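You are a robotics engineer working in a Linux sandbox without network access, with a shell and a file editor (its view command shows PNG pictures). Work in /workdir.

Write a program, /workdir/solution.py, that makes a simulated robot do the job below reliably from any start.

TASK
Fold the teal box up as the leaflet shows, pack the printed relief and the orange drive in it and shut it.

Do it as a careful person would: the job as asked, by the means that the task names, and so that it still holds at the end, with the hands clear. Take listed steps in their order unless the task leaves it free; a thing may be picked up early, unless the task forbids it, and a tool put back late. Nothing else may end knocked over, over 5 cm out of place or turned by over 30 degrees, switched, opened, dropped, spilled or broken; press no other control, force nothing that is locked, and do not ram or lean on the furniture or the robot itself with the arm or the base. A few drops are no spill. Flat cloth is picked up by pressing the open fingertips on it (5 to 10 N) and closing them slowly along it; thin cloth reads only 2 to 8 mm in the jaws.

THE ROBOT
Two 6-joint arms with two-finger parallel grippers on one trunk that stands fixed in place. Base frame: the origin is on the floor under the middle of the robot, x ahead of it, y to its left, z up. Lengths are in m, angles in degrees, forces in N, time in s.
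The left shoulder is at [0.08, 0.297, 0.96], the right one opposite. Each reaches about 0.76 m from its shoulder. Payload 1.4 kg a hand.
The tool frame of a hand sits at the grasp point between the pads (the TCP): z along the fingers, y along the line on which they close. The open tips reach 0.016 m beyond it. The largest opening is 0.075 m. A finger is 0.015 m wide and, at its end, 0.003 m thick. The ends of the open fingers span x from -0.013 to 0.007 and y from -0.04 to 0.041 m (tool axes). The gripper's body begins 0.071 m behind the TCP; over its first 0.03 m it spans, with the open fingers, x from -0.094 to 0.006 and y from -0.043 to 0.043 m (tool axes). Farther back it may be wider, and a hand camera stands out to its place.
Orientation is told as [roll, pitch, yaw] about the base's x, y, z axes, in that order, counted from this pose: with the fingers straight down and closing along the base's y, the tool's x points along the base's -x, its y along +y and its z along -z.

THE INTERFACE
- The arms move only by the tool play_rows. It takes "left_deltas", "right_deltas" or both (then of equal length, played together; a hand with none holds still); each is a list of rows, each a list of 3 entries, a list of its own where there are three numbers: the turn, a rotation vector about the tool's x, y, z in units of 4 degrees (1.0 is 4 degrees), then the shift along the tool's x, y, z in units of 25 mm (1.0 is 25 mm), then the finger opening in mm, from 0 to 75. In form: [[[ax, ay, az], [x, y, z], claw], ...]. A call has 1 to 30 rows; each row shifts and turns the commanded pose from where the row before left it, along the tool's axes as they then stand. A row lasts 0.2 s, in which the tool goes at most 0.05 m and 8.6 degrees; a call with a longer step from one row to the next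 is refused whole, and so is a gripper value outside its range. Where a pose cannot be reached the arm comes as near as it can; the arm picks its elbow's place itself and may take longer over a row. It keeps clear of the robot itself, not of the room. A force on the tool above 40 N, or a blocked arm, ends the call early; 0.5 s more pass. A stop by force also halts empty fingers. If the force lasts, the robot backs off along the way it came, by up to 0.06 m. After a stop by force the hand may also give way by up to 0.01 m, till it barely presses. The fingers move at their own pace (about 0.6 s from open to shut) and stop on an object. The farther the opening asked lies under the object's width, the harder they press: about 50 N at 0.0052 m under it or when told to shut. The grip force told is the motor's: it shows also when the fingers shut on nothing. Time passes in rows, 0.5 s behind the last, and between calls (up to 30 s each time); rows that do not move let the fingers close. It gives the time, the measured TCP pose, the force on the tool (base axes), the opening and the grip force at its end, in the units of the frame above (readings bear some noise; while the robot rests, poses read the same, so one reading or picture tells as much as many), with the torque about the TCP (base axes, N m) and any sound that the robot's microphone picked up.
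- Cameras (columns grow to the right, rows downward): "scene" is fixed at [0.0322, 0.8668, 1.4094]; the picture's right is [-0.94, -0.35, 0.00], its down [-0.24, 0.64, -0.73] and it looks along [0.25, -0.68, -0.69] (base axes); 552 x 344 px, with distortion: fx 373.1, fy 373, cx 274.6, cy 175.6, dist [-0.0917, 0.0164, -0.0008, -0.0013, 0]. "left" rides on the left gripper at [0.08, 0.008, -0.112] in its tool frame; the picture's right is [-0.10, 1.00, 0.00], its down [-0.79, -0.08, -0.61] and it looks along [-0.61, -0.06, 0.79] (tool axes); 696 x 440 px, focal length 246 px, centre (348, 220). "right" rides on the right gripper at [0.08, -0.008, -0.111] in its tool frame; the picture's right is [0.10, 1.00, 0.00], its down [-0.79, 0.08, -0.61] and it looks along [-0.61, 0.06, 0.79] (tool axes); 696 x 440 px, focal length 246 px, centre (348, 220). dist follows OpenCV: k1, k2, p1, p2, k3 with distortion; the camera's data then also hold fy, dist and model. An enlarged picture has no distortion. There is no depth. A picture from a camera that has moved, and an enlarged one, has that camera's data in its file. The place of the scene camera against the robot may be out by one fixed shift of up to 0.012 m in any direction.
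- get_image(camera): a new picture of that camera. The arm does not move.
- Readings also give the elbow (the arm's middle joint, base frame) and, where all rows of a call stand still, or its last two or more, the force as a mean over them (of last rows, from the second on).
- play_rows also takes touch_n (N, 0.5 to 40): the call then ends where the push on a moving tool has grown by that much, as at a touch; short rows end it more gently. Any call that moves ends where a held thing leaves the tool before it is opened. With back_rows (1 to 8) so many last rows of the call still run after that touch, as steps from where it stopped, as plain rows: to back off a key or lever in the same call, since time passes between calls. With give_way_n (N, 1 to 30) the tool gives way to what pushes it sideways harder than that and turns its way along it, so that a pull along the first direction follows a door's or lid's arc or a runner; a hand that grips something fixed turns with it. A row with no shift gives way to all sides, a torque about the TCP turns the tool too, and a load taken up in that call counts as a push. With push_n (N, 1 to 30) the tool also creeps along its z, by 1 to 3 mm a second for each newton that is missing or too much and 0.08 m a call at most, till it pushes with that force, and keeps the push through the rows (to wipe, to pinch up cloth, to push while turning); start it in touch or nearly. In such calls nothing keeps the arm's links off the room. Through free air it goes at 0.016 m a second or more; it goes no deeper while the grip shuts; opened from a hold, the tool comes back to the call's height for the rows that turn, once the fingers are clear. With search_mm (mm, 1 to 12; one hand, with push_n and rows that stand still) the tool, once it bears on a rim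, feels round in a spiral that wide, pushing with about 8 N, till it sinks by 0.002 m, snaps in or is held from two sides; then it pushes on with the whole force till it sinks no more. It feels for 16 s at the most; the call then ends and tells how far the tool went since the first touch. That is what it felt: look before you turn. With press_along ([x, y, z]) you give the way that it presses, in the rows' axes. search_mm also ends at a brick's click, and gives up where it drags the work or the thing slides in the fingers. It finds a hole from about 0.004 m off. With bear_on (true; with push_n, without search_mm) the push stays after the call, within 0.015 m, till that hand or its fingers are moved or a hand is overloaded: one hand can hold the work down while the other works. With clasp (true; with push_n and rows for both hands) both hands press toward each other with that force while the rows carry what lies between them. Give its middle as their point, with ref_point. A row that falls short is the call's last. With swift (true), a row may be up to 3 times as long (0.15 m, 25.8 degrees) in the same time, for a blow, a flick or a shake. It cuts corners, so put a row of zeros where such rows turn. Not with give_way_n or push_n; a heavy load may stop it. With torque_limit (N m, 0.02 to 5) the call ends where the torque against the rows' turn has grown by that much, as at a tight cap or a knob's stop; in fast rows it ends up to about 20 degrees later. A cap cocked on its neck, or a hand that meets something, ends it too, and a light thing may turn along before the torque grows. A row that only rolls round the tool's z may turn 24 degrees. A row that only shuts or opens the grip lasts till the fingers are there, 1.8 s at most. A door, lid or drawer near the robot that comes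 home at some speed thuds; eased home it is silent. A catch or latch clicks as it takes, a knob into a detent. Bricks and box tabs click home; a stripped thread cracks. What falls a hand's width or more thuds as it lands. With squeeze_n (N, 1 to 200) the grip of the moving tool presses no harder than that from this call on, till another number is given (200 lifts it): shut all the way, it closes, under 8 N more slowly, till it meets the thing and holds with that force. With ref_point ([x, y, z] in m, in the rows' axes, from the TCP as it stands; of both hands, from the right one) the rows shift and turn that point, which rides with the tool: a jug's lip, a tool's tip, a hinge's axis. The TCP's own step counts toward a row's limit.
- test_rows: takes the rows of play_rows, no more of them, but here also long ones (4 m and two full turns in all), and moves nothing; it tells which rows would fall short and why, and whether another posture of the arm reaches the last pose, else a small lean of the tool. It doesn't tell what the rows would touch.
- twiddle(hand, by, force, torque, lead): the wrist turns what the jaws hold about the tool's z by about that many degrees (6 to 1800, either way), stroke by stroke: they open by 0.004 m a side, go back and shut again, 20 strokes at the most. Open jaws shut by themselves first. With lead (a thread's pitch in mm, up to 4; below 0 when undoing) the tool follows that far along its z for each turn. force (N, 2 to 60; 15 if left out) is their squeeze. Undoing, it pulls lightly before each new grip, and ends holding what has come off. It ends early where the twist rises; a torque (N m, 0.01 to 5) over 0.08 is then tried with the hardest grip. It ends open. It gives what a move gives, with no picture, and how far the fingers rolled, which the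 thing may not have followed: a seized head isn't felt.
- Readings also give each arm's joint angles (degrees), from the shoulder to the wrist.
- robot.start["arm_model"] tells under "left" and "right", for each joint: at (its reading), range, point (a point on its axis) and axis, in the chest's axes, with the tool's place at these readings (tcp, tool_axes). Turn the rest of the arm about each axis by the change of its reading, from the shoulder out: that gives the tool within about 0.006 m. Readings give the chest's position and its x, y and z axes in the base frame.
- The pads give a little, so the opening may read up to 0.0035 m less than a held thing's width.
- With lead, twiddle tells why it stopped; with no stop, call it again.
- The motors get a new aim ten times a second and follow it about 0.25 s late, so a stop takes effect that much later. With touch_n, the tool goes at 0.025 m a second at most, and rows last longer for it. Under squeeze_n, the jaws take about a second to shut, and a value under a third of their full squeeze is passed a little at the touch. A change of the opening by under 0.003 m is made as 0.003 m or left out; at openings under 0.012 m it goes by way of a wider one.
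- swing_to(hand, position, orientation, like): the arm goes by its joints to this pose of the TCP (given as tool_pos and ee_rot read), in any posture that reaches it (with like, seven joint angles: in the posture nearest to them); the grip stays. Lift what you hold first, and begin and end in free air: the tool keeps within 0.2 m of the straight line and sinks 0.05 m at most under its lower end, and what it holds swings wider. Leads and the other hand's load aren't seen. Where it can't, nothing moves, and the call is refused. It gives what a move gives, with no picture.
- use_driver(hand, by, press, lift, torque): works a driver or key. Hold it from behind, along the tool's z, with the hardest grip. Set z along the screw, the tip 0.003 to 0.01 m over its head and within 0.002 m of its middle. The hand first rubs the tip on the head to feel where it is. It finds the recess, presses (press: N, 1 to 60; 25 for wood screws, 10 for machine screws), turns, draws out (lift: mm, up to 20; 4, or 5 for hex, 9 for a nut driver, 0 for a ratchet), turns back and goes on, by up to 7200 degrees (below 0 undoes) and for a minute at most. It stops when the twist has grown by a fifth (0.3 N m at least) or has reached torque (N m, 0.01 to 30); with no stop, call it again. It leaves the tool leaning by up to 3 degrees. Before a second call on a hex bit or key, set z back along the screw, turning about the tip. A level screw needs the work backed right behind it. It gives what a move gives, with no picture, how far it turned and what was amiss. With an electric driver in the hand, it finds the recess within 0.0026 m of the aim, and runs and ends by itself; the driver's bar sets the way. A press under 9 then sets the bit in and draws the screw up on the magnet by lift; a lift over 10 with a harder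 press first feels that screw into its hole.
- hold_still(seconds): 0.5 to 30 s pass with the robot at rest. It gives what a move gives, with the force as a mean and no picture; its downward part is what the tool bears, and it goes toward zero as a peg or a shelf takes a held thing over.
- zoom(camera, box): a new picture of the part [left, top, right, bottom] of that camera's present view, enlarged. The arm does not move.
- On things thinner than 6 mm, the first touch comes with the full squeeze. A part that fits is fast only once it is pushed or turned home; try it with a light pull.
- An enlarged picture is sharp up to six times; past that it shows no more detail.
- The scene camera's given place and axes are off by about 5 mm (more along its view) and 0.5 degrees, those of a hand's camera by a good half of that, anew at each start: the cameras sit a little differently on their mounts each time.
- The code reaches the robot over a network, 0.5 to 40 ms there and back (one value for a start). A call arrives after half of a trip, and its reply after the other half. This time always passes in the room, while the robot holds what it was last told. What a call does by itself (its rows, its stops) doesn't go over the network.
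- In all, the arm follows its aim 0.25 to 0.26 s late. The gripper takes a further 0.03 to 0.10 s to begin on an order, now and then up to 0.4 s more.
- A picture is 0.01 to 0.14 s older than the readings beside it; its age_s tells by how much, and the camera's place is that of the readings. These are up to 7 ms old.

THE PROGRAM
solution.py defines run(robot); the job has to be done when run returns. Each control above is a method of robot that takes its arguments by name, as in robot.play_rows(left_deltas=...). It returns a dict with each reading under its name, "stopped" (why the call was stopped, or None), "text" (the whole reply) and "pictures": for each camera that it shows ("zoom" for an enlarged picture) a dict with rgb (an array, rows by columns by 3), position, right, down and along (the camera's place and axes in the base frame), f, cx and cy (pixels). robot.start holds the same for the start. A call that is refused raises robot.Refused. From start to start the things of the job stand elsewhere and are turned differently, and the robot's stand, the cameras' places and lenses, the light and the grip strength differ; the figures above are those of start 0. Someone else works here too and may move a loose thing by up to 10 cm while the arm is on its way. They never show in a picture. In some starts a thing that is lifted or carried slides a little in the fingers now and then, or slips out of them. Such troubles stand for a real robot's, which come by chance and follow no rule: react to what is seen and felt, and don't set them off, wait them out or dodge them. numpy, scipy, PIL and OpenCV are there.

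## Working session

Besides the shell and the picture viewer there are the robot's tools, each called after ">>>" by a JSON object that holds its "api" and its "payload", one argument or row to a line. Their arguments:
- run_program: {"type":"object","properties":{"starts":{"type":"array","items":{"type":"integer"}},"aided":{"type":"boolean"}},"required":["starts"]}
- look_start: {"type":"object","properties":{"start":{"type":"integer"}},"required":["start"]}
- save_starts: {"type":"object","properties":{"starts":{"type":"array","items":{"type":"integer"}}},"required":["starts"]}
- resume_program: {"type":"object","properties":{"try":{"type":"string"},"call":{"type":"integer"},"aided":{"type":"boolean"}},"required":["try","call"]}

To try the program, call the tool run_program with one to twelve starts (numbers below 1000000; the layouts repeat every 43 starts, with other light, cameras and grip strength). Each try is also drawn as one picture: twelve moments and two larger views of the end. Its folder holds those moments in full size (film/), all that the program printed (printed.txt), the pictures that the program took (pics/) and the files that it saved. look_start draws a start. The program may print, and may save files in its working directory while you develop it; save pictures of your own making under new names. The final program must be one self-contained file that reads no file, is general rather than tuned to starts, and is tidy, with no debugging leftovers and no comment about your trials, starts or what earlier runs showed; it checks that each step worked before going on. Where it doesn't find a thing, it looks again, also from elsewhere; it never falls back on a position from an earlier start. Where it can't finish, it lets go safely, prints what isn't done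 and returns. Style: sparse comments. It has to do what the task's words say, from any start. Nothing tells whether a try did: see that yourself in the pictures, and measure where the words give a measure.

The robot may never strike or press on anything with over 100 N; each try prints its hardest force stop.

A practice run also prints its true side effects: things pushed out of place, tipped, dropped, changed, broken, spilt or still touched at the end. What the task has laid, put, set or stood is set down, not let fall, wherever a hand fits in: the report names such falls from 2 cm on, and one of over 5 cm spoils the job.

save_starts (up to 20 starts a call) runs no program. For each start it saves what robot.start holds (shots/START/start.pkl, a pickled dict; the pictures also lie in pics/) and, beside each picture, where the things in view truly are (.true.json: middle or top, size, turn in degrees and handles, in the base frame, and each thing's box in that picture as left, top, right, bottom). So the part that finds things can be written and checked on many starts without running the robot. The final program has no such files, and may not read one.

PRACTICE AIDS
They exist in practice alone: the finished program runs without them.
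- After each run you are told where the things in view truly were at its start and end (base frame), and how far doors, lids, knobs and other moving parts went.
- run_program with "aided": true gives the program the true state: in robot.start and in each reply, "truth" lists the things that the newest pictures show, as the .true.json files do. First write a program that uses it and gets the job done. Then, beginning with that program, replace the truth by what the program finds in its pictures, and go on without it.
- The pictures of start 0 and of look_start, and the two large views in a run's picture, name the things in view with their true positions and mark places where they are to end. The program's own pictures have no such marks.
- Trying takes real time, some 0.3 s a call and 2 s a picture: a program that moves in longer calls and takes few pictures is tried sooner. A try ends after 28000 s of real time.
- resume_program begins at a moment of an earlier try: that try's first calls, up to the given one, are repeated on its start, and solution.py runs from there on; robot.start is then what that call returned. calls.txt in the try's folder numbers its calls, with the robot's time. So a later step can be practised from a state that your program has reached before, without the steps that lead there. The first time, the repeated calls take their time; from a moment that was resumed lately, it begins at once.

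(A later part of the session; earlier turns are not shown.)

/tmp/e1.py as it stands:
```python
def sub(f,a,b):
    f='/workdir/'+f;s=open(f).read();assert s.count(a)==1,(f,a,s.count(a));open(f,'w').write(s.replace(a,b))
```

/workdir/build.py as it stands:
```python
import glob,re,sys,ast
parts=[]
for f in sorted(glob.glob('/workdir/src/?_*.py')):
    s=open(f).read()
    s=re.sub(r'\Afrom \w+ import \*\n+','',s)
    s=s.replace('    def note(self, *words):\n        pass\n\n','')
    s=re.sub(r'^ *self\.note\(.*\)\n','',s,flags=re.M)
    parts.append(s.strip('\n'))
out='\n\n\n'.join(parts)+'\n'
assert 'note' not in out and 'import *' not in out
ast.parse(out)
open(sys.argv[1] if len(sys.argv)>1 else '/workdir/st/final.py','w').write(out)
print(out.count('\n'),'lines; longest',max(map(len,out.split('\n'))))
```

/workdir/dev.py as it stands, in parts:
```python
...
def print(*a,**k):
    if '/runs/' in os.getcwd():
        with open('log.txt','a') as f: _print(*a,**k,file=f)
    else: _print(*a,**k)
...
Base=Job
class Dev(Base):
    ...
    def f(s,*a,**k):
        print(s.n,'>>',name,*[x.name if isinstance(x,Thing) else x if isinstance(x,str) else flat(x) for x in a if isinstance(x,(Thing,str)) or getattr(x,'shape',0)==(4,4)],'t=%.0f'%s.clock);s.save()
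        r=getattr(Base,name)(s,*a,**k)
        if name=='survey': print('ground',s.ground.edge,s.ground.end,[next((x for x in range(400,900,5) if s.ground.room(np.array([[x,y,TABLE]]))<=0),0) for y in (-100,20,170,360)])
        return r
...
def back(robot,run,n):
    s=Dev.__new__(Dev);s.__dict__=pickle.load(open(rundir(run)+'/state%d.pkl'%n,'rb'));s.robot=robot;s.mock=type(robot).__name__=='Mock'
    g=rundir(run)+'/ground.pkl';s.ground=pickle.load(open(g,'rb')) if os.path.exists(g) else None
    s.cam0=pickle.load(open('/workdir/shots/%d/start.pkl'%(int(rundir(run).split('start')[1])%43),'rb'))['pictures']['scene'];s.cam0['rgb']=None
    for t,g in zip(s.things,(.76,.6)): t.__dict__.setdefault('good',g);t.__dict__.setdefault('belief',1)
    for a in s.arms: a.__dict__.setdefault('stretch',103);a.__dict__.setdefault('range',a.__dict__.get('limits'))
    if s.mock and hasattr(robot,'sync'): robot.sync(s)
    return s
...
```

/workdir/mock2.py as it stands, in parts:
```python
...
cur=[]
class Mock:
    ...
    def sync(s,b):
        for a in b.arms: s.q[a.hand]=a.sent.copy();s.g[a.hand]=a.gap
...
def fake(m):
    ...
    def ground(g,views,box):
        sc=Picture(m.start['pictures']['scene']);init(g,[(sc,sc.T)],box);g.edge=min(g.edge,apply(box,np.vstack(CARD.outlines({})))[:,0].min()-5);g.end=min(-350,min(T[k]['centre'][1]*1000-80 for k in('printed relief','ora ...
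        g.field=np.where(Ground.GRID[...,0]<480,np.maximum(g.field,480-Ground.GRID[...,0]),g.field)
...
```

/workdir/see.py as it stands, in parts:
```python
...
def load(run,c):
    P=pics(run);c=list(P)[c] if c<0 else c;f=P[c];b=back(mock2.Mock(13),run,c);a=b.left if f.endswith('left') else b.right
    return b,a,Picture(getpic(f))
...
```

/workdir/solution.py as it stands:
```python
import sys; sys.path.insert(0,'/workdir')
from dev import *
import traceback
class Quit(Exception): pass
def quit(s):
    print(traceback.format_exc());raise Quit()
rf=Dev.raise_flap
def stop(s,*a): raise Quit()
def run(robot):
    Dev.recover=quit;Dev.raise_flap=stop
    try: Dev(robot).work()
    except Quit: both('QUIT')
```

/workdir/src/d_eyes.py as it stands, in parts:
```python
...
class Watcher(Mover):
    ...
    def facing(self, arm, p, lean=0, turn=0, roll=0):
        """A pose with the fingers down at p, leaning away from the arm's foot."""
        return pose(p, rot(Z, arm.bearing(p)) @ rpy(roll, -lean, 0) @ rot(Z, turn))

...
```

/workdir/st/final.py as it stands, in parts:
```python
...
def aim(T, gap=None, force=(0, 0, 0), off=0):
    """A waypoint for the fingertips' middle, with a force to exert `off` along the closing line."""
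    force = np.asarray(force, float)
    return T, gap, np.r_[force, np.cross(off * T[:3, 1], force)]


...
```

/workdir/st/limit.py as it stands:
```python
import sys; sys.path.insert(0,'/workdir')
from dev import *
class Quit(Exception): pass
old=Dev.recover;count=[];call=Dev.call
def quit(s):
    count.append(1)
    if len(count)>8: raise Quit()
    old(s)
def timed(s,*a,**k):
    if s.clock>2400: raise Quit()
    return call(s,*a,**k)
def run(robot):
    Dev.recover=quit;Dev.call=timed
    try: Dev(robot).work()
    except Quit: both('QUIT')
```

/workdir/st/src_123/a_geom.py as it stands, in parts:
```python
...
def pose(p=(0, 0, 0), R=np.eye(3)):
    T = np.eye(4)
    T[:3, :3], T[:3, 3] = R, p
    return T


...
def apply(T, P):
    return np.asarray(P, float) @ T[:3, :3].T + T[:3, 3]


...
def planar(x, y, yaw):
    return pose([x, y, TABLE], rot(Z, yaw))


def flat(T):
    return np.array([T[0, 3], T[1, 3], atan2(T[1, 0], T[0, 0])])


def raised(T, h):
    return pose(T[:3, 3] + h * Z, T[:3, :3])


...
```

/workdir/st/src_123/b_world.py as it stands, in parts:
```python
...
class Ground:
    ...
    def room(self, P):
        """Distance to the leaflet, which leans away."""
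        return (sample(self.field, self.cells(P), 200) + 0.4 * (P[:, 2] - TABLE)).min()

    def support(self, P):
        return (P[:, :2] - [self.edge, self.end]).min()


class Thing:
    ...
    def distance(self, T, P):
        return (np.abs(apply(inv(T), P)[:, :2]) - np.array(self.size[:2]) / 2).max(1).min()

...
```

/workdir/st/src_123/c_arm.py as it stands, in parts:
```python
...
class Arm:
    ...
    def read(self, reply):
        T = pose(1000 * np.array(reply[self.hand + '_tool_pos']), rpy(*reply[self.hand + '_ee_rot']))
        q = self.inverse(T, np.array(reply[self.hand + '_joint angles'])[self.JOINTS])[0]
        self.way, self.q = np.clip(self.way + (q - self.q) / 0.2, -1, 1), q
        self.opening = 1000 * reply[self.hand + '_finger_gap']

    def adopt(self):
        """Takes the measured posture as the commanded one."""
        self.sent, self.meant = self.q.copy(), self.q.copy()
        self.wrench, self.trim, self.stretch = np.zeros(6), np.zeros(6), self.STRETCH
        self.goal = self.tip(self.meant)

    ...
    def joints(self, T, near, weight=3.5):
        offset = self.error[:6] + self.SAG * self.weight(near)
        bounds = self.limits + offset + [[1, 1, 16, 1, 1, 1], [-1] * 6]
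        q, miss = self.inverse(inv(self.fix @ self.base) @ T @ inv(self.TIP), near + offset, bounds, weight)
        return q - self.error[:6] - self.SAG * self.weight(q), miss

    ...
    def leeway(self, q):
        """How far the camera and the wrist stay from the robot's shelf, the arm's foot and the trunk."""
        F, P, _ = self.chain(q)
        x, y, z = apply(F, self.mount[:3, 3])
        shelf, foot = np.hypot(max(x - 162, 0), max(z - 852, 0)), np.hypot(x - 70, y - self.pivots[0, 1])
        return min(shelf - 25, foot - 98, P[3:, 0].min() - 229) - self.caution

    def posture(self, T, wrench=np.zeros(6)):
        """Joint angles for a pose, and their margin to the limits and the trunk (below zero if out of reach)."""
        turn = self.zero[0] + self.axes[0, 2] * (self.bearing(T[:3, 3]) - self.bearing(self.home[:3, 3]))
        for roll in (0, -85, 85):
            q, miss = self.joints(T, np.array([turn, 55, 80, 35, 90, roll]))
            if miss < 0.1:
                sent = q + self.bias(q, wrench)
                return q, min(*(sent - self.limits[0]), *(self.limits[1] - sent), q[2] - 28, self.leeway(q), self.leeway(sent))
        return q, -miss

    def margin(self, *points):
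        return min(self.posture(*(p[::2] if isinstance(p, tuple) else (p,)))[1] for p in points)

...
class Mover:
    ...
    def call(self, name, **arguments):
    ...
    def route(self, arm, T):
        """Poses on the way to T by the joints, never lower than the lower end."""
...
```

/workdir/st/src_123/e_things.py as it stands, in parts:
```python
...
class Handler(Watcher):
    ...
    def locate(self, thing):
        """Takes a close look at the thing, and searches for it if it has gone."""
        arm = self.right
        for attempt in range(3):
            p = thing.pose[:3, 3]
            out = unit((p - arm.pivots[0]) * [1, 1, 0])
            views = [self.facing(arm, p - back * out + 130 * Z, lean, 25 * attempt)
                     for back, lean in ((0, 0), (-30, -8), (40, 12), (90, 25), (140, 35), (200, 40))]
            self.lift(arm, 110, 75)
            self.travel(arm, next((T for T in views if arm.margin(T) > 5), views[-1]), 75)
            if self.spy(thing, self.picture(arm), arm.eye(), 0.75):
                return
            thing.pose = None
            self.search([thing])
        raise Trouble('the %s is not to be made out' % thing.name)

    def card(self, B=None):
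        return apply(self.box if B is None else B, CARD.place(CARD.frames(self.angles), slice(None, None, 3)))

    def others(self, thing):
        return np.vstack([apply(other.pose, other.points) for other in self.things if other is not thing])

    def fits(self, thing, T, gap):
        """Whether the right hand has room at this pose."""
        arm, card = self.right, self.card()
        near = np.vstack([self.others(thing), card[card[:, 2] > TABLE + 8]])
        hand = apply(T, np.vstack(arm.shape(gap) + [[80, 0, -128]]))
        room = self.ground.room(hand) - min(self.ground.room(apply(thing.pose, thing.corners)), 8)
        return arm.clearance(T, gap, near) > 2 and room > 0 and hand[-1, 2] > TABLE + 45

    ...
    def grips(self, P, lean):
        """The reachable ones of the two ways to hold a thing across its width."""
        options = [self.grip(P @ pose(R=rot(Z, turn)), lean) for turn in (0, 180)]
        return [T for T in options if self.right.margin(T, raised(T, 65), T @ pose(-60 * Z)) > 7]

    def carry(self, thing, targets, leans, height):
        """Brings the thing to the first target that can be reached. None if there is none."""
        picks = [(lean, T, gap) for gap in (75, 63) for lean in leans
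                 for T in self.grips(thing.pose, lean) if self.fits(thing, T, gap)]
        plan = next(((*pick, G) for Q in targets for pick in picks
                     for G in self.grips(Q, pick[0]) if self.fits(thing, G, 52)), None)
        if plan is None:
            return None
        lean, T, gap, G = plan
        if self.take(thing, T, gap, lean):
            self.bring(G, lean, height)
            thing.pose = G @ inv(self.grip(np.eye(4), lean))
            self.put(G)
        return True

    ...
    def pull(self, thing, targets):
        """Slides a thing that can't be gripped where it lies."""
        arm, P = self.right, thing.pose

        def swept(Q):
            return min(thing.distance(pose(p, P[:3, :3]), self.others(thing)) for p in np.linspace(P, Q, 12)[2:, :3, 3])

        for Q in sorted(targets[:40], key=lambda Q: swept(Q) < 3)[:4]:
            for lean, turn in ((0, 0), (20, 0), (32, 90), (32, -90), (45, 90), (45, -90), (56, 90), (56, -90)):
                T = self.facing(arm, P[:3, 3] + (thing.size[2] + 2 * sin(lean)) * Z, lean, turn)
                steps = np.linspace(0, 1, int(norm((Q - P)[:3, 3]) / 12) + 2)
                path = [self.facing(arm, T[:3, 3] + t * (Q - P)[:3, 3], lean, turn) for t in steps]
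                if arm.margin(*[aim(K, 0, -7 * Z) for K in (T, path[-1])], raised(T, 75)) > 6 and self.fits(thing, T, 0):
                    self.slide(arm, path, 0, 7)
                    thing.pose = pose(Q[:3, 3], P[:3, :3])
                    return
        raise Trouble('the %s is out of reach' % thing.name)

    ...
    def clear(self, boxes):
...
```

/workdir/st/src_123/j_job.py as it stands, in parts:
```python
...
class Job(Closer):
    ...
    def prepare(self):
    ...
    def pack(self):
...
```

```bash
cd /workdir; cp st/final.py solution.py; for s in 35 37 42; do echo == $s; cut -c1-170 runs/125_start$s/log.txt | grep -v '^    ' ; done
```

```text
== 35
0 sight (np.int64(233), np.float64(0.95))
4 sight (np.int64(235), np.float64(0.98))
7 sight (np.int64(261), np.float64(0.98))
10 sight (np.int64(197), np.float64(0.95))
13 sight (np.int64(222), np.float64(0.98))
16 sight (np.int64(331), np.float64(0.97))
21 sight (np.int64(331), np.float64(0.96))
24 sight (np.int64(321), np.float64(0.95))
27 sight (np.int64(292), np.float64(0.95))
30 sight (np.int64(318), np.float64(0.95))
33 sight (np.int64(245), np.float64(0.99))
33 >> survey t=42
39 spy relief None
39 spy relief 0.97 0.93 [ 416. -247.  165.] [-1.  4.  0.]
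39 spy drive 0.82 1.00 [481. -38. 135.] [-2.  5.  1.]
ground 160.0 -465.0 [855, 850, 575, 570]
40 >> fold_sides t=52
40 >> drag [380. 140.   0.] t=52
46 spy drive 0.85 1.00 [481. -38. 135.] [-2.  5.  1.]
46 >> take drive [480.5 -37.5 -45. ] t=57
Trouble: the right hand cannot reach there
Traceback (most recent call last):
  File "/workdir/src/j_job.py", line 143, in work
  File "/workdir/dev.py", line 77, in f
  File "/workdir/src/j_job.py", line 21, in fold_sides
  File "/workdir/src/f_stage.py", line 54, in stage
  File "/workdir/dev.py", line 77, in f
  File "/workdir/src/f_stage.py", line 79, in drag
  File "/workdir/src/e_things.py", line 232, in clear
  File "/workdir/src/e_things.py", line 221, in shift_aside
  File "/workdir/src/e_things.py", line 105, in carry
  File "/workdir/dev.py", line 77, in f
  File "/workdir/src/e_things.py", line 113, in take
  File "/workdir/src/c_arm.py", line 258, in travel
  File "/workdir/src/c_arm.py", line 242, in go
  File "/workdir/src/c_arm.py", line 165, in command
c_arm.Stopped: the right hand cannot reach there

QUIT
== 37
0 sight (np.int64(237), np.float64(0.93))
4 sight (np.int64(209), np.float64(0.95))
7 sight (np.int64(138), np.float64(0.98))
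10 sight (np.int64(137), np.float64(0.96))
13 sight (np.int64(181), np.float64(0.99))
16 sight (np.int64(180), np.float64(0.99))
20 sight (np.int64(221), np.float64(0.98))
23 sight (np.int64(275), np.float64(0.94))
26 sight (np.int64(291), np.float64(0.95))
29 sight (np.int64(221), np.float64(0.97))
29 >> survey t=40
35 spy relief 0.93 1.00 [309. -36.  56.] [ 0. -6. -1.]
35 spy drive 0.79 1.00 [575. -22.   0.] [  3. -10.   2.]
ground 150.0 -360.0 [810, 805, 580, 535]
36 >> fold_sides t=51
36 >> drag [380. 140.   0.] t=51
41 spy relief 0.98 1.00 [312. -34.  57.] [ 3. -4.  0.]
41 >> take relief [ 312.4  -33.4 -123. ] t=55
45 spy relief 0.99 1.00 [312. -36.  56.] [ 3. -6. -1.]
53 >> put [ 390.  -199.3  -90. ] t=71
61 spy relief 0.95 1.00 [ 392. -206.   90.] [  2. -10.  -1.]
75 look l 239 0.98 [361.5 155.2  -2.6] [ 5.5 -6.8 -0.6] 
75 >> drag [380. 140.   0.] t=102
89 look l 251 0.97 [373.5 141.2  -1. ] [ 4.5 -5.8 -1. ] 
QUIT
== 42
0 sight (np.int64(237), np.float64(0.93))
4 sight (np.int64(181), np.float64(0.97))
7 sight (np.int64(125), np.float64(0.95))
10 sight (np.int64(127), np.float64(0.97))
13 sight (np.int64(180), np.float64(0.99))
17 sight (np.int64(191), np.float64(0.91))
20 sight (np.int64(198), np.float64(0.94))
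23 sight (np.int64(257), np.float64(0.95))
23 >> survey t=35
29 spy relief 0.96 0.99 [260. -61. 102.] [-9. -4. -1.]
29 spy drive 0.78 1.00 [485. -23. 125.] [-8. -6. -1.]
ground 160.0 -405.0 [800, 800, 525, 515]
30 >> fold_sides t=44
30 >> drag [370. 140.   0.] t=44
35 spy relief 0.96 1.00 [261. -60. 102.] [-8. -3. -1.]
35 >> take relief [260.9 -59.3 -78. ] t=48
39 spy relief 0.95 0.99 [206. -91. 105.] [-12.   1.  -1.]
43 spy relief 0.98 1.00 [211. -93. 105.] [-7. -1. -1.]
48 spy drive 0.83 1.00 [485. -24. 125.] [-8. -7. -1.]
48 >> pull drive t=64
59 spy drive 0.82 1.00 [ 390. -199.  110.] [-9. -9.  0.]
73 look l 243 0.95 [360.8 149.3  -2.6] [-8.2 -2.7 -0.6] 
QUIT
```

```bash
cd /workdir; cat > t_35.py <<'E'
import sys;sys.argv=[sys.argv[0],'35']
from mock2 import *
m=Mock(35);j=back(m,(125,35),46);a=j.right;th=j.things[1]
print(a.error,a.meant,a.limits,flat(a.base))
for gap in (75,):
  for lean in (10,0,20,30,38):
    for T in j.grips(th.pose,lean):
        print(lean,j.fits(th,T,gap),a.posture(T),a.posture(raised(T@pose(-60*Z),35)))
        q=a.meant
        for P in j.route(a,raised(T@pose(-60*Z),35)):
            q,miss=a.joints(P,q)
            if miss>.1: print('    ',P[:3,3],q,miss,a.joints(P,q,.4)[1])
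E
python3 t_35.py
```

```text
[ 0.  -0.4 -0.6 -2.5  0.1  0.7  3.  -1.  -1.6  0.1  0.2  0. ] [30.7 44.4 63.7 62.6 89.2 -2.3] [[-147.   -86.5    3.7  -84.1    2.9 -117.8]
 [ 172.   117.5  174.7   88.   176.9  116.2]] [-5.1  4.2 -0.5]
10 True (array([  32.3,   65.8,   51.5,   67.7,   79.8, -104.1]), np.float64(13.623372417398812)) (array([ -2.9, 105.3,  19.7,  87.3,  39.2, 115.2]), np.float64(-423.94821929276833))
     [465.4 -73.9 841.3] [15.8 68.1 34.  87.  67.  49.8] 0.17702106325349434 0.024701630830608605
     [466.3 -74.8 841.3] [15.3 68.1 34.3 87.  66.4 51.3] 0.7230486420423092 0.09943481617435593
     [467.3 -75.7 841.3] [14.9 68.1 34.7 87.  65.7 52.9] 1.2441904099656849 0.1705630114107423
     [468.3 -76.6 841.3] [14.5 68.2 35.1 87.  65.1 54.4] 1.7414687238782052 0.23815630267892637
     [469.3 -77.6 841.3] [14.1 68.2 35.5 87.  64.4 56. ] 2.2153298526058998 0.30229069164620276
     [470.3 -78.7 841.3] [13.6 68.2 35.8 87.  63.8 57.5] 2.6662251108104953 0.3630431162633506
     [471.4 -79.8 841.3] [13.2 68.2 36.2 87.  63.2 59.1] 3.0946092582350766 0.4204912874427944
     [472.4 -80.9 841.3] [12.8 68.2 36.6 87.  62.5 60.7] 3.5009369623278173 0.4747135309864635
     [473.5 -82.1 841.3] [12.4 68.3 37.  87.  61.9 62.2] 3.8856720934376687 0.5257886457245272
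     [474.6 -83.3 841.3] [11.9 68.3 37.4 87.  61.2 63.8] 4.2492744025553355 0.5737957540370815
     [475.6 -84.6 841.3] [11.5 68.3 37.9 87.  60.6 65.3] 4.592206442896341 0.6188141744948934
     [476.7 -85.9 841.3] [11.1 68.3 38.3 87.  59.9 66.9] 4.9149314687938945 0.6609232959867929
     [477.8 -87.2 841.3] [10.7 68.3 38.7 87.  59.3 68.5] 5.217912992418185 0.7002024608733821
     [478.9 -88.7 841.3] [10.2 68.3 39.2 87.  58.6 70. ] 5.501614385332409 0.7367308557261636
     [480.1 -90.1 841.3] [ 9.8 68.3 39.6 87.  58.  71.6] 5.766498513152842 0.7705874093207699
     [481.2 -91.6 841.3] [ 9.4 68.3 40.1 87.  57.3 73.1] 6.013027400262377 0.8018502278942718
     [482.3 -93.2 841.3] [ 9.  68.3 40.5 87.  56.7 74.7] 6.241661921140713 0.8305982992195176
     [483.4 -94.8 841.3] [ 8.5 68.2 41.  87.  56.  76.2] 6.45286151461487 0.856908845811994
     [484.4 -96.5 841.3] [ 8.1 68.2 41.5 87.  55.4 77.8] 6.647083917099145 0.8808588768793653
     [485.5 -98.2 841.3] [ 7.7 68.2 41.9 87.  54.7 79.3] 6.824784910814991 0.9025247263548077
     [ 486.6 -100.   841.3] [ 7.3 68.1 42.4 87.  54.1 80.9] 6.986418082905944 0.9219819839909859
     [ 487.6 -101.8  841.3] [ 6.9 68.1 42.9 87.  53.4 82.4] 7.13243459145016 0.9393054300890722
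     [ 488.7 -103.6  841.3] [ 6.4 68.1 43.4 87.  52.8 84. ] 7.263282934484965 0.9545689733573837
     [ 489.7 -105.6  841.3] [ 6.  68.  44.  87.  52.2 85.5] 7.379408718382848 0.9678455914356345
     [ 490.7 -107.5  841.3] [ 5.6 67.9 44.5 87.  51.5 87.1] 7.481254422216111 0.9792072736696745
     [ 491.7 -109.5  841.3] [ 5.2 67.9 45.  87.  50.9 88.6] 7.56925915510777 0.9887249657790661
     [ 492.6 -111.6  841.3] [ 4.8 67.8 45.6 87.  50.2 90.2] 7.643858404004373 0.9964685161243015
     [ 493.5 -113.7  841.3] [ 4.3 67.7 46.1 87.  49.6 91.7] 7.705483769794634 1.002506623349057
     [ 494.4 -115.9  841.3] [ 3.9 67.6 46.7 87.  48.9 93.3] 7.754562690243756 1.0069067852460873
     [ 495.3 -118.   841.3] [ 3.5 67.5 47.3 87.  48.3 94.8] 7.791518148790526 1.0097352487677436
     [ 496.1 -120.3  841.3] [ 3.1 67.4 47.9 87.  47.7 96.4] 7.81676836887402 1.0110569611779237
     [ 496.9 -122.6  841.3] [ 2.7 67.3 48.5 87.  47.  97.9] 7.830726494082213 1.0109355224129126
     [ 497.6 -124.9  841.3] [ 2.3 67.2 49.1 87.  46.4 99.4] 7.833800255062057 1.0094331387902493
     [ 498.3 -127.3  841.3] [  1.8  67.1  49.7  87.   45.7 101. ] 7.826391624764445 1.0066105782688215
     [ 499.  -129.7  841.3] [  1.4  66.9  50.3  87.   45.1 102.5] 7.808896464222217 1.0025271275254797
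     [ 499.6 -132.1  841.3] [  1.   66.8  50.9  87.   44.5 104. ] 7.781704161667354 0.9972405511684952
     [ 500.2 -134.6  841.3] [  0.6  66.7  51.6  87.   43.8 105.6] 7.745197268342009 0.9908070534545904
     [ 500.7 -137.1  841.3] [  0.2  66.5  52.2  87.   43.2 107.1] 7.699751134899448 0.9832812429208196
     [ 501.1 -139.6  841.3] [ -0.2  66.3  52.9  87.   42.5 108.6] 7.645733552732368 0.9747161003723014
     [ 501.5 -142.2  841.3] [ -0.7  66.2  53.6  87.   41.9 110.1] 7.5835044050044145 0.9651629506968337
     [ 501.9 -144.8  841.3] [ -1.1  66.   54.3  87.   41.3 111.7] 7.5134153324733015 0.9546714389927935
     [ 502.1 -147.4  841.3] [ -1.5  65.8  55.   87.   40.6 113.2] 7.435809419480894 0.9432895115092419
     [ 502.4 -150.1  841.3] [ -1.9  65.6  55.7  87.   40.  114.7] 7.351020905674373 0.9310634019000715
     [ 502.5 -152.8  841.3] [ -2.3  65.4  56.4  87.   39.4 115.2] 8.050648728445307 1.4093844117609207
     [487.9 -44.9 841.3] [ -2.9 103.8  19.7  87.   39.2 115.2] 427.7352280185816 159.04268948862364
10 True (array([29.5, 65.7, 51.8, 62.4, 99.2, 73.2]), np.float64(23.78963530174149)) (array([30.6, 61.3, 38.8, 79.9, 99.2, 74.2]), np.float64(8.052948650132663))
0 True (array([  35.8,   63.3,   57.8,   61.6,   89.5, -100.4]), np.float64(17.392195497733013)) (array([  35.7,   58.3,   45.5,   78.8,   89.5, -100.4]), np.float64(9.170809188160035))
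20 True (array([ 33.1,  62.5,  58.2,  57.5, 109.1,  76.1]), np.float64(30.16966130884456)) (array([ 35.3,  56.6,  48.3,  74. , 109.3,  78.5]), np.float64(14.008960461674576))
30 True (array([ 36.6,  61.1,  62.2,  54.1, 119.2,  79.1]), np.float64(33.852479019321)) (array([ 40. ,  55. ,  53.6,  70.8, 119.4,  83. ]), np.float64(17.187139159045813))
38 True (array([ 39.4,  61.3,  64.1,  52.5, 127.4,  81.6]), np.float64(34.62320633471458)) (array([ 43.6,  55.5,  55.6,  69.9, 127.6,  86.9]), np.float64(18.06045979734192))
```

```bash
cd /workdir; python3 - <<'E'
exec(open('/tmp/e1.py').read())
sub('src/c_arm.py',"""        for roll in (0, -85, 85):
            q, miss = self.joints(T, np.array([turn, 55, 80, 35, 90, roll]))
""","""        misses = []
        for roll in (0, -85, 85):
            q, miss = self.joints(T, np.array([turn, 55, 80, 35, 90, roll]))
""")
sub('src/c_arm.py',"""self.leeway(q), self.leeway(sent))
        return q, -miss
""","""self.leeway(q), self.leeway(sent))
            misses.append((q, -miss))
        return max(misses, key=lambda found: found[1])
""")
sub('src/e_things.py',"""        picks = [(lean, T, gap) for gap in (75, 63) for lean in leans
                 for T in self.grips(thing.pose, lean) if self.fits(thing, T, gap)]
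""","""        picks = [(lean, T, gap) for gap in (75, 63) for lean in np.roll(leans, -(self.setbacks // 2))
                 for T in self.grips(thing.pose, lean)
                 if self.fits(thing, T, gap) and self.right.margin(raised(T @ pose(-60 * Z), 35)) > -2]
""")
E
cat > t_pick.py <<'E'
import sys;sys.argv=[sys.argv[0],'35']+sys.argv[1:]
from mock2 import *
import mock2,traceback,dev,copy
from t8 import P
dev._print=lambda *a,**k:None
pr=builtins.print
m=Mock(35);fake(m);j=Dev(m);cur[:]=[j];j.prepare();rng=np.random.default_rng(int(sys.argv[2]));mode=sys.argv[3]
Gs=[pickle.load(open(f,'rb')) for f in glob.glob('runs/12[25]_*/ground.pkl')]
Dev.call=lambda s,name,**k:Base.call(s,name,**k)
cnt={}
for k in('take','pull'):
    def w(s,*a,k=k,f=getattr(Base,k)): cnt[k]=cnt.get(k,0)+1;return f(s,*a)
    setattr(Dev,k,w)
t0=time.time();it=0
while time.time()-t0<int(sys.argv[4]):
    a=j.right;a.error=np.r_[rng.normal(0,1,3),rng.normal(0,2.5,3),np.zeros(6)];a.base=planar(*rng.normal(0,[4,4,.7]));a.base[2,3]=0
    a.sent=a.q=a.meant=a.posture(j.facing(a,np.array([290,-430,TABLE+190])))[0];a.adopt();m.sync(j);j.held=None
    j.ground=G=Gs[rng.integers(len(Gs))]
    for th in j.things:
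        while True:
            th.pose=planar(*rng.uniform([190,-350,0],[620,30,180]));Pc=apply(th.pose,th.corners)
            j.box=planar(380,200,0) if mode=='aside' else planar(385,140,0)
            j.angles={} if mode=='aside' else {'side+':88,'side-':88,'front':90,'top':85,'inner':95,'wing+':92,'wing-':92,'flap':60,'front ear+':90,'front ear-':90,'back ear+':92,'back ear-':92}
            if G.room(Pc)>10 and G.support(th.pose[None,:3,3])>25 and th.distance(th.pose,j.card())>3 and (th is j.things[0] or th.distance(th.pose,j.others(th))>10): break
    start=[flat(t.pose) for t in j.things];it+=1
    try:
        if mode=='aside': j.clear([j.box,planar(380,140,0)])
        else: j.stage=lambda *a:0;j.pack()
    except Trouble as t:
        tb=traceback.extract_tb(sys.exc_info()[2]);pr(it,*np.int32(start),G.edge,G.end,t,[f'{f.name}:{f.lineno}' for f in tb[1:-1] if f.name not in 'fw'])
pr('n',it,cnt)
E
OMP_NUM_THREADS=1 timeout 500 python3 t_pick.py 1 aside 150 > /tmp/p1.txt 2>&1 & OMP_NUM_THREADS=1 timeout 500 python3 t_pick.py 2 pack 150 > /tmp/p2.txt 2>&1; wait; cat /tmp/p1.txt; echo; cat /tmp/p2.txt
```

```text
49 [210  11  37] [ 418 -326  108] 185.0 -545.0 the relief is out of reach ['clear:233', 'shift_aside:223']
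n 147 {'take': 81, 'pull': 2}

22 [ 618 -136   35] [ 212 -224  134] 160.0 -465.0 the drive is out of reach ['pack:89', 'shift_aside:223']
n 61 {'take': 126, 'pull': 9}
```

```bash
cd /workdir; python3 - <<'E'
exec(open('/tmp/e1.py').read())
sub('src/e_things.py',"""            for lean, turn in ((0, 0), (20, 0), (32, 90), (32, -90), (45, 90), (45, -90), (56, 90), (56, -90)):
""","""            for lean, turn in ((0, 0), (20, 0), (-15, 0), (-28, 0), *itertools.product((32, 45, 56), (90, -90))):
""")
sub('src/e_things.py',"""for back, lean in ((0, 0), (-30, -8), (40, 12), (90, 25), (140, 35), (200, 40))]""",
"""for back, lean in ((0, 0), (-30, -8), (-60, -20), (40, 12), (90, 25), (140, 35), (200, 40))]""")
E
sed -i 's/rng.uniform(\[190,-350,0\],\[620,30,180\])/rng.uniform(*eval(os.environ["R"]))/' t_pick.py
R="[170,-350,0],[260,30,180]" OMP_NUM_THREADS=1 timeout 500 python3 t_pick.py 1 pack 150 > /tmp/p1.txt 2>&1 & R="[520,-350,0],[690,30,180]" OMP_NUM_THREADS=1 timeout 500 python3 t_pick.py 2 pack 150 > /tmp/p2.txt 2>&1; wait; cat /tmp/p1.txt; echo; cat /tmp/p2.txt; python3 - <<'E'
import json,numpy as np
L=[]
for s in range(43):
    T={}
    for c in ('scene','left','right'):
        for t in json.load(open(f'/workdir/shots/{s}/pics/000_{c}.true.json'))['things']: T[t['name']]=t
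    L+=[T[k]['centre'][:2] for k in('printed relief','orange drive')]
L=np.array(L);print(np.percentile(L,[0,5,50,95,100],axis=0).T)
E
```

```text
n 40 {'take': 80, 'pull': 24}
[[ 0.245    0.2925   0.4635   0.6355   0.697  ]
 [-0.344   -0.2945  -0.1255  -0.01225  0.037  ]]
```

```bash
cd /workdir; sed -i 's/^Dev.call=lambda/Gs=[G for G in Gs if G.edge<eval(os.environ["R"])[0][0]+10]\nDev.call=lambda/' t_pick.py
R="[170,-350,0],[260,30,180]" OMP_NUM_THREADS=1 timeout 100 python3 t_pick.py 1 pack 60 > /tmp/p1.txt 2>&1 & R="[170,-350,0],[260,30,180]" OMP_NUM_THREADS=1 timeout 100 python3 t_pick.py 2 aside 60 > /tmp/p2.txt 2>&1; wait; cat /tmp/p1.txt; echo; cat /tmp/p2.txt
```

```text
2 [226 -54 110] [ 252 -334   95] 160.0 -465.0 the drive is out of reach ['pack:89', 'shift_aside:223']
3 [183 -38 122] [ 240 -277  144] 135.0 -560.0 the relief is out of reach ['pack:89', 'shift_aside:223']
7 [221  19 139] [ 176 -164   38] 150.0 -360.0 the drive is out of reach ['pack:89', 'shift_aside:223']
8 [196 -28  22] [ 236 -278   70] 160.0 -405.0 the relief is out of reach ['pack:89', 'shift_aside:223']
9 [188  25 136] [ 202 -106   68] 150.0 -360.0 the relief is out of reach ['pack:89', 'shift_aside:223']
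n 14 {'pull': 16, 'take': 22}

6 [195  -4 173] [ 175 -270  101] 135.0 -560.0 the relief is out of reach ['clear:233', 'shift_aside:223']
14 [ 245 -217  152] [197   9  19] 160.0 -405.0 the drive is out of reach ['clear:233', 'shift_aside:223']
19 [184  -9  36] [ 246 -153   67] 135.0 -560.0 the relief is out of reach ['clear:233', 'shift_aside:223']
32 [205  -4  55] [ 223 -212   92] 150.0 -360.0 the relief is out of reach ['clear:233', 'shift_aside:223']
36 [193   1 157] [ 210 -141  126] 160.0 -465.0 the relief is out of reach ['clear:233', 'shift_aside:223']
59 [ 234 -348  152] [189 -38 148] 135.0 -560.0 the drive is out of reach ['clear:233', 'shift_aside:223']
n 65 {'take': 14, 'pull': 22}
```

```bash
cd /workdir; cat > t_near.py <<'E'
import sys;sys.argv=[sys.argv[0],'35']
from mock2 import *
m=Mock(35);j=back(m,(125,35),46);a=j.right
for p in ((252,-334),(240,-277),(183,-38),(176,-164),(196,-28),(205,-4),(218,-92),(175,-270),(200,-300)):
    ok=[]
    for lean in (0,-15,-28,-40):
        for turn in (0,45,-45,90,-90):
            T=j.facing(a,np.r_[p,TABLE+16],lean,turn);mg=a.margin(aim(T,0,-7*Z),raised(T,75))
            if mg>0: ok.append('%d/%d:%d'%(lean,turn,mg))
    print(p,*ok)
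E
python3 t_near.py
```

```text
(252, -334) 0/0:9 0/45:26 0/-45:21 0/90:20 0/-90:25 -15/0:27 -15/45:27 -15/-45:27 -15/90:27 -15/-90:27 -28/0:15 -28/45:15 -28/-45:15 -28/90:15 -28/-90:15 -40/0:4 -40/45:4 -40/-45:4 -40/90:4 -40/-90:4
(240, -277) 0/0:2 0/45:8 0/-45:26 0/90:20 0/-90:9 -15/0:28 -15/45:28 -15/-45:29 -15/90:28 -15/-90:28 -28/0:17 -28/45:17 -28/-45:17 -28/90:17 -28/-90:17 -40/0:7 -40/45:7 -40/-45:7 -40/90:6 -40/-90:6
(183, -38) 0/45:1 -15/45:7 -28/0:3 -28/45:4
(176, -164) -15/0:8 -15/45:11 -28/0:18 -28/45:8 -40/0:8 -40/45:2 -40/-45:8
(196, -28) 0/45:0 -15/0:12 -15/45:7 -28/0:0 -28/45:1
(205, -4) 0/0:3 -15/0:13 -15/45:5
(218, -92) 0/0:12 0/45:2 -15/0:22 -15/45:10 -15/-45:14 -15/90:0 -28/0:8 -28/45:8 -28/-45:8 -28/90:9 -28/-90:5
(175, -270) -15/45:0 -15/-45:12 -15/90:2 -28/0:11 -28/45:15 -28/-45:23 -28/90:21 -28/-90:9 -40/0:15 -40/45:15 -40/-45:15 -40/90:13 -40/-90:13
(200, -300) 0/-45:4 -15/45:18 -15/-45:25 -15/90:17 -15/-90:17 -28/0:21 -28/45:21 -28/-45:21 -28/90:20 -28/-90:20 -40/0:12 -40/45:12 -40/-45:12 -40/90:11 -40/-90:11
```

```bash
cd /workdir; python3 - <<'E'
exec(open('/tmp/e1.py').read())
sub('src/e_things.py',"""            for lean, turn in ((0, 0), (20, 0), (-15, 0), (-28, 0), *itertools.product((32, 45, 56), (90, -90))):
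                T = self.facing(arm, P[:3, 3] + (thing.size[2] + 2 * sin(lean)) * Z, lean, turn)
""","""            for lean, turn in ((0, 0), (20, 0), (-15, 0), (-15, 45), (-28, 0), *itertools.product((32, 45, 56), (90, -90))):
                T = self.facing(arm, P[:3, 3] + (thing.size[2] + 2 * sin(abs(lean))) * Z, lean, turn)
""")
sub('src/e_things.py',"""t * (Q - P)[:3, 3], lean, turn) for t in steps]""","""t * (Q - P)[:3, 3], max(lean, lean * (1 - t)), turn) for t in steps]""")
E
R="[170,-350,0],[260,30,180]" OMP_NUM_THREADS=1 timeout 100 python3 t_pick.py 1 pack 50 > /tmp/p1.txt 2>&1 & R="[170,-350,0],[260,30,180]" OMP_NUM_THREADS=1 timeout 100 python3 t_pick.py 2 aside 50 > /tmp/p2.txt 2>&1; wait; cat /tmp/p1.txt; echo; cat /tmp/p2.txt
```

```text
3 [183 -38 122] [ 240 -277  144] 135.0 -560.0 the relief is out of reach ['pack:89', 'shift_aside:223']
8 [196 -28  22] [ 236 -278   70] 160.0 -405.0 the relief is out of reach ['pack:89', 'shift_aside:223']
n 11 {'pull': 13, 'take': 21}

6 [195  -4 173] [ 175 -270  101] 135.0 -560.0 the relief is out of reach ['clear:233', 'shift_aside:223']
19 [184  -9  36] [ 246 -153   67] 135.0 -560.0 the relief is out of reach ['clear:233', 'shift_aside:223']
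36 [193   1 157] [ 210 -141  126] 160.0 -465.0 the relief is out of reach ['clear:233', 'shift_aside:223']
n 52 {'take': 12, 'pull': 17}
```

```bash
cd /workdir; python3 - <<'E'
exec(open('/tmp/e1.py').read())
sub('src/e_things.py',"""                if arm.margin(*[aim(K, 0, -7 * Z) for K in (T, path[-1])], raised(T, 75)) > 6 and self.fits(thing, T, 0):
""","""                margin = arm.margin(*[aim(K, 0, -7 * Z) for K in (T, path[-1])], raised(T, 75))
                if margin > 6 - self.setbacks and self.fits(thing, T, 0):
""")
E
python3 build.py; cp st/limit.py solution.py; sh mall.sh $(seq 0 42) | cut -c1-150 | grep -v 'pull [0-9]  time [0-9]* pics [0-9]* cpu [0-9]* tuck apart 2[0-9] [0-9]* r [0-9]* [0-9]* 853$'
```

```text
1930 lines; longest 130
0: drag 2 take 4 pull 0  time 709 pics 39 cpu 17 push_ear apart 23 135 r 426 76 755 tuck apart 21 385 r 362 77 853
2: drag 1 take 2 pull 8 Not done: pack the relief and the drive; shut the lid; draw |Trouble: the relief is out of reach| time 703 pics 45 cpu 32 
36: drag 8 take 1 pull 0 Not done: raise the sides; fold the ears in; roll the front |Trouble: there is no room for the drive| time 194 pics 7 cpu 7 
```

>>> {"api": "run_program", "payload": {
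  "starts": [121,123,128,124,122,127,125,118,93,89,111,107],
  "aided": true
}}

```text
start 121: the program ran to its end; ended at 1217 s after 781 calls; force stops 0; side effects: none; picture: runs/126_start121/film.png
truly, at the start (base frame, m): teal box middle [0.336, 0.169, 0.741], turned 9.0 degrees; printed relief middle [0.417, -0.251, 0.752], turned -15.0 degrees; teal box inside top [0.336, 0.171, 0.743], turned 9.0 degrees; orange drive middle [0.483, -0.043, 0.749], turned -46.0 degrees; teal box right back ear middle [0.42, 0.292, 0.741], turned to 0.0 degrees (shut 90.0, open 0.0); teal box back wall middle [0.318, 0.276, 0.741], turned to -0.0 degrees (shut 90.0, open 0.0); teal box right side middle [0.438, 0.186, 0.741], turned to 0.0 degrees (shut 90.0, open 0.0); teal box right lid wing middle [0.393, 0.396, 0.741], turned to 0.0 degrees (shut 90.0, open 0.0); teal box inner wall middle [0.362, 0.014, 0.741], turned to 0.0 degrees (shut 90.0, open 0.0); teal box lid middle [0.302, 0.378, 0.741], turned to 0.0 degrees (shut 90.0, open 0.0); teal box wall top middle [0.358, 0.038, 0.741], turned to -0.0 degrees (shut 90.0, open 0.0); teal box left front ear middle [0.252, 0.044, 0.741], turned to -0.0 degrees (shut 90.0, open 0.0); teal box left back ear middle [0.217, 0.259, 0.741], turned to 0.0 degrees (shut 90.0, open 0.0); teal box front wall middle [0.354, 0.062, 0.741], turned to -0.0 degrees (shut 90.0, open 0.0); teal box left side middle [0.234, 0.152, 0.741], turned to 0.0 degrees (shut 90.0, open 0.0); teal box left lid wing middle [0.209, 0.365, 0.741], turned to 0.0 degrees (shut 90.0, open 0.0)
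truly, at the end (base frame, m): teal box middle [0.361, 0.134, 0.741], turned -1.0 degrees; printed relief middle [0.326, 0.136, 0.755], turned 89.0 degrees; teal box inside top [0.361, 0.135, 0.743], turned -1.0 degrees; orange drive middle [0.391, 0.137, 0.752], turned -91.0 degrees; teal box left back ear middle [0.305, 0.218, 0.763], turned to 89.3 degrees (shut 90.0, open 0.0); teal box back wall middle [0.362, 0.221, 0.763], turned to 87.1 degrees (shut 90.0, open 0.0); teal box right back ear middle [0.42, 0.216, 0.763], turned to 89.3 degrees (shut 90.0, open 0.0); teal box lid middle [0.361, 0.141, 0.784], turned to 93.0 degrees (shut 90.0, open 0.0); teal box left lid wing middle [0.285, 0.139, 0.768], turned to 93.8 degrees (shut 90.0, open 0.0); teal box left side middle [0.28, 0.135, 0.763], turned to 89.7 degrees (shut 90.0, open 0.0); teal box right lid wing middle [0.437, 0.137, 0.768], turned to 96.0 degrees (shut 90.0, open 0.0); teal box right side middle [0.443, 0.132, 0.763], turned to 89.3 degrees (shut 90.0, open 0.0); leaflet middle [0.665, 0.303, 0.873], turned -90.0 degrees; teal box lid flap middle [0.36, 0.058, 0.767], turned to 86.4 degrees (shut 90.0, open 0.0); teal box wall top middle [0.36, 0.05, 0.784], turned to 91.5 degrees (shut 90.0, open 0.0); teal box left front ear middle [0.305, 0.051, 0.763], turned to 89.5 degrees (shut 90.0, open 0.0)
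truly, parts that move: teal box right back ear turns from 90 (shut) to 0 (open) degrees: 0 at the start, -25.3 to 159.4 on the way, 89.3 at the end; teal box back wall turns from 90 (shut) to 0 (open) degrees: -0 at the start, -0.6 to 90.6 on the way, 87.1 at the end; teal box right side turns from 90 (shut) to 0 (open) degrees: 0 at the start, 0 to 147 on the way, 89.3 at the end; teal box right lid wing turns from 90 (shut) to 0 (open) degrees: 0 at the start, 0 to 162.4 on the way, 96 at the end; teal box inner wall turns from 90 (shut) to 0 (open) degrees: 0 at the start, -1.3 to 109.9 on the way, 87.6 at the end; teal box lid turns from 90 (shut) to 0 (open) degrees: 0 at the start, -0.9 to 93 on the way, 93 at the end; teal box wall top turns from 90 (shut) to 0 (open) degrees: -0 at the start, -0.1 to 136.1 on the way, 91.5 at the end; teal box left front ear turns from 90 (shut) to 0 (open) degrees: -0 at the start, -35.5 to 149.9 on the way, 89.5 at the end
The box is folded, packed and shut.

start 123: the program ran to its end; ended at 1191 s after 739 calls; force stops 0; side effects: none; picture: runs/126_start123/film.png
truly, at the start (base frame, m): teal box middle [0.277, 0.264, 0.741], turned 13.0 degrees; printed relief middle [0.309, -0.03, 0.752], turned 57.0 degrees; teal box inside top [0.277, 0.265, 0.743], turned 13.0 degrees; orange drive middle [0.572, -0.012, 0.749], turned 178.0 degrees; teal box right side middle [0.378, 0.287, 0.741], turned to 0.0 degrees (shut 90.0, open 0.0); teal box right back ear middle [0.353, 0.392, 0.741], turned to 0.0 degrees (shut 90.0, open 0.0); teal box back wall middle [0.252, 0.369, 0.741], turned to -0.0 degrees (shut 90.0, open 0.0); teal box right front ear middle [0.402, 0.18, 0.741], turned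 to -0.0 degrees (shut 90.0, open 0.0); teal box right lid wing middle [0.319, 0.494, 0.741], turned to 0.0 degrees (shut 90.0, open 0.0); teal box front wall middle [0.302, 0.158, 0.741], turned to -0.0 degrees (shut 90.0, open 0.0); teal box lid middle [0.229, 0.47, 0.741], turned to 0.0 degrees (shut 90.0, open 0.0); teal box left back ear middle [0.152, 0.345, 0.741], turned to 0.0 degrees (shut 90.0, open 0.0); teal box wall top middle [0.307, 0.134, 0.741], turned to 0.0 degrees (shut 90.0, open 0.0); teal box inner wall middle [0.313, 0.11, 0.741], turned to 0.0 degrees (shut 90.0, open 0.0); teal box left lid wing middle [0.137, 0.451, 0.741], turned to 0.0 degrees (shut 90.0, open 0.0); leaflet middle [0.638, 0.297, 0.873], turned -77.0 degrees
truly, at the end (base frame, m): teal box middle [0.357, 0.163, 0.741], turned -7.0 degrees; printed relief middle [0.39, 0.168, 0.755], turned 83.0 degrees; teal box inside top [0.358, 0.165, 0.743], turned -7.0 degrees; orange drive middle [0.325, 0.172, 0.752], turned -97.0 degrees; teal box left back ear middle [0.312, 0.253, 0.763], turned to 89.3 degrees (shut 90.0, open 0.0); teal box back wall middle [0.369, 0.25, 0.763], turned to 87.1 degrees (shut 90.0, open 0.0); teal box right back ear middle [0.425, 0.238, 0.763], turned to 89.3 degrees (shut 90.0, open 0.0); teal box left lid wing middle [0.282, 0.177, 0.768], turned to 91.7 degrees (shut 90.0, open 0.0); teal box left side middle [0.276, 0.174, 0.763], turned to 89.8 degrees (shut 90.0, open 0.0); teal box lid middle [0.358, 0.17, 0.784], turned to 93.2 degrees (shut 90.0, open 0.0); teal box right lid wing middle [0.433, 0.158, 0.768], turned to 95.7 degrees (shut 90.0, open 0.0); teal box right side middle [0.438, 0.152, 0.763], turned to 89.8 degrees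 (shut 90.0, open 0.0); leaflet middle [0.638, 0.297, 0.873], turned -77.0 degrees; teal box left front ear middle [0.293, 0.088, 0.763], turned to 89.5 degrees (shut 90.0, open 0.0); teal box wall top middle [0.347, 0.08, 0.784], turned to 95.0 degrees (shut 90.0, open 0.0); teal box lid flap middle [0.348, 0.088, 0.767], turned to 86.2 degrees (shut 90.0, open 0.0)
truly, parts that move: teal box right side turns from 90 (shut) to 0 (open) degrees: 0 at the start, 0 to 144 on the way, 89.8 at the end; teal box right back ear turns from 90 (shut) to 0 (open) degrees: 0 at the start, -17.5 to 160.4 on the way, 89.3 at the end; teal box back wall turns from 90 (shut) to 0 (open) degrees: -0 at the start, -4.7 to 90.8 on the way, 87.1 at the end; teal box right front ear turns from 90 (shut) to 0 (open) degrees: -0 at the start, -17.1 to 152 on the way, 89.5 at the end; teal box right lid wing turns from 90 (shut) to 0 (open) degrees: 0 at the start, 0 to 161.8 on the way, 95.7 at the end; teal box front wall turns from 90 (shut) to 0 (open) degrees: -0 at the start, -0.2 to 90.9 on the way, 89.3 at the end; teal box lid turns from 90 (shut) to 0 (open) degrees: 0 at the start, -1.7 to 93.2 on the way, 93.2 at the end; teal box left back ear turns from 90 (shut) to 0 (open) degrees: 0 at the start, -29.3 to 162.5 on the way, 89.3 at the end
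Trouble: a move was cut short: stopped in row 6 (right hand): the held thing left the tool; the com
The box is folded, packed and shut.

start 128: the program ran to its end; ended at 1180 s after 727 calls; force stops 0; side effects: none; picture: runs/126_start128/film.png
truly, at the start (base frame, m): teal box middle [0.268, 0.194, 0.741], turned 17.0 degrees; printed relief middle [0.269, -0.057, 0.752], turned -77.0 degrees; teal box inside top [0.267, 0.196, 0.743], turned 17.0 degrees; orange drive middle [0.493, -0.017, 0.749], turned -54.0 degrees; teal box right side middle [0.367, 0.224, 0.741], turned to 0.0 degrees (shut 90.0, open 0.0); teal box right back ear middle [0.335, 0.327, 0.741], turned to 0.0 degrees (shut 90.0, open 0.0); teal box back wall middle [0.236, 0.298, 0.741], turned to -0.0 degrees (shut 90.0, open 0.0); teal box right front ear middle [0.398, 0.118, 0.741], turned to -0.0 degrees (shut 90.0, open 0.0); leaflet middle [0.615, 0.311, 0.873], turned -88.0 degrees; teal box right lid wing middle [0.295, 0.426, 0.741], turned to 0.0 degrees (shut 90.0, open 0.0); teal box front wall middle [0.299, 0.09, 0.741], turned to -0.0 degrees (shut 90.0, open 0.0); teal box lid middle [0.207, 0.396, 0.741], turned to 0.0 degrees (shut 90.0, open 0.0); teal box wall top middle [0.306, 0.067, 0.741], turned to -0.0 degrees (shut 90.0, open 0.0); teal box left side middle [0.169, 0.164, 0.741], turned to 0.0 degrees (shut 90.0, open 0.0); teal box inner wall middle [0.313, 0.043, 0.741], turned to 0.0 degrees (shut 90.0, open 0.0); teal box left lid wing middle [0.116, 0.372, 0.741], turned to 0.0 degrees (shut 90.0, open 0.0)
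truly, at the end (base frame, m): teal box middle [0.369, 0.146, 0.741], turned 0.0 degrees; printed relief middle [0.403, 0.153, 0.755], turned -90.0 degrees; teal box inside top [0.369, 0.147, 0.743], turned 0.0 degrees; orange drive middle [0.338, 0.155, 0.752], turned -89.0 degrees; teal box left back ear middle [0.312, 0.229, 0.763], turned to 89.4 degrees (shut 90.0, open 0.0); teal box back wall middle [0.369, 0.233, 0.763], turned to 87.1 degrees (shut 90.0, open 0.0); teal box right back ear middle [0.427, 0.229, 0.763], turned to 89.3 degrees (shut 90.0, open 0.0); teal box lid middle [0.369, 0.153, 0.784], turned to 93.0 degrees (shut 90.0, open 0.0); teal box left lid wing middle [0.294, 0.15, 0.768], turned to 95.8 degrees (shut 90.0, open 0.0); teal box left side middle [0.288, 0.146, 0.763], turned to 90.6 degrees (shut 90.0, open 0.0); teal box right lid wing middle [0.445, 0.15, 0.768], turned to 95.1 degrees (shut 90.0, open 0.0); leaflet middle [0.628, 0.31, 0.873], turned -87.0 degrees; teal box right side middle [0.451, 0.146, 0.763], turned to 89.7 degrees (shut 90.0, open 0.0); teal box lid flap middle [0.369, 0.07, 0.767], turned to 86.1 degrees (shut 90.0, open 0.0); teal box wall top middle [0.369, 0.062, 0.784], turned to 94.2 degrees (shut 90.0, open 0.0); teal box left front ear middle [0.315, 0.062, 0.763], turned to 89.6 degrees (shut 90.0, open 0.0)
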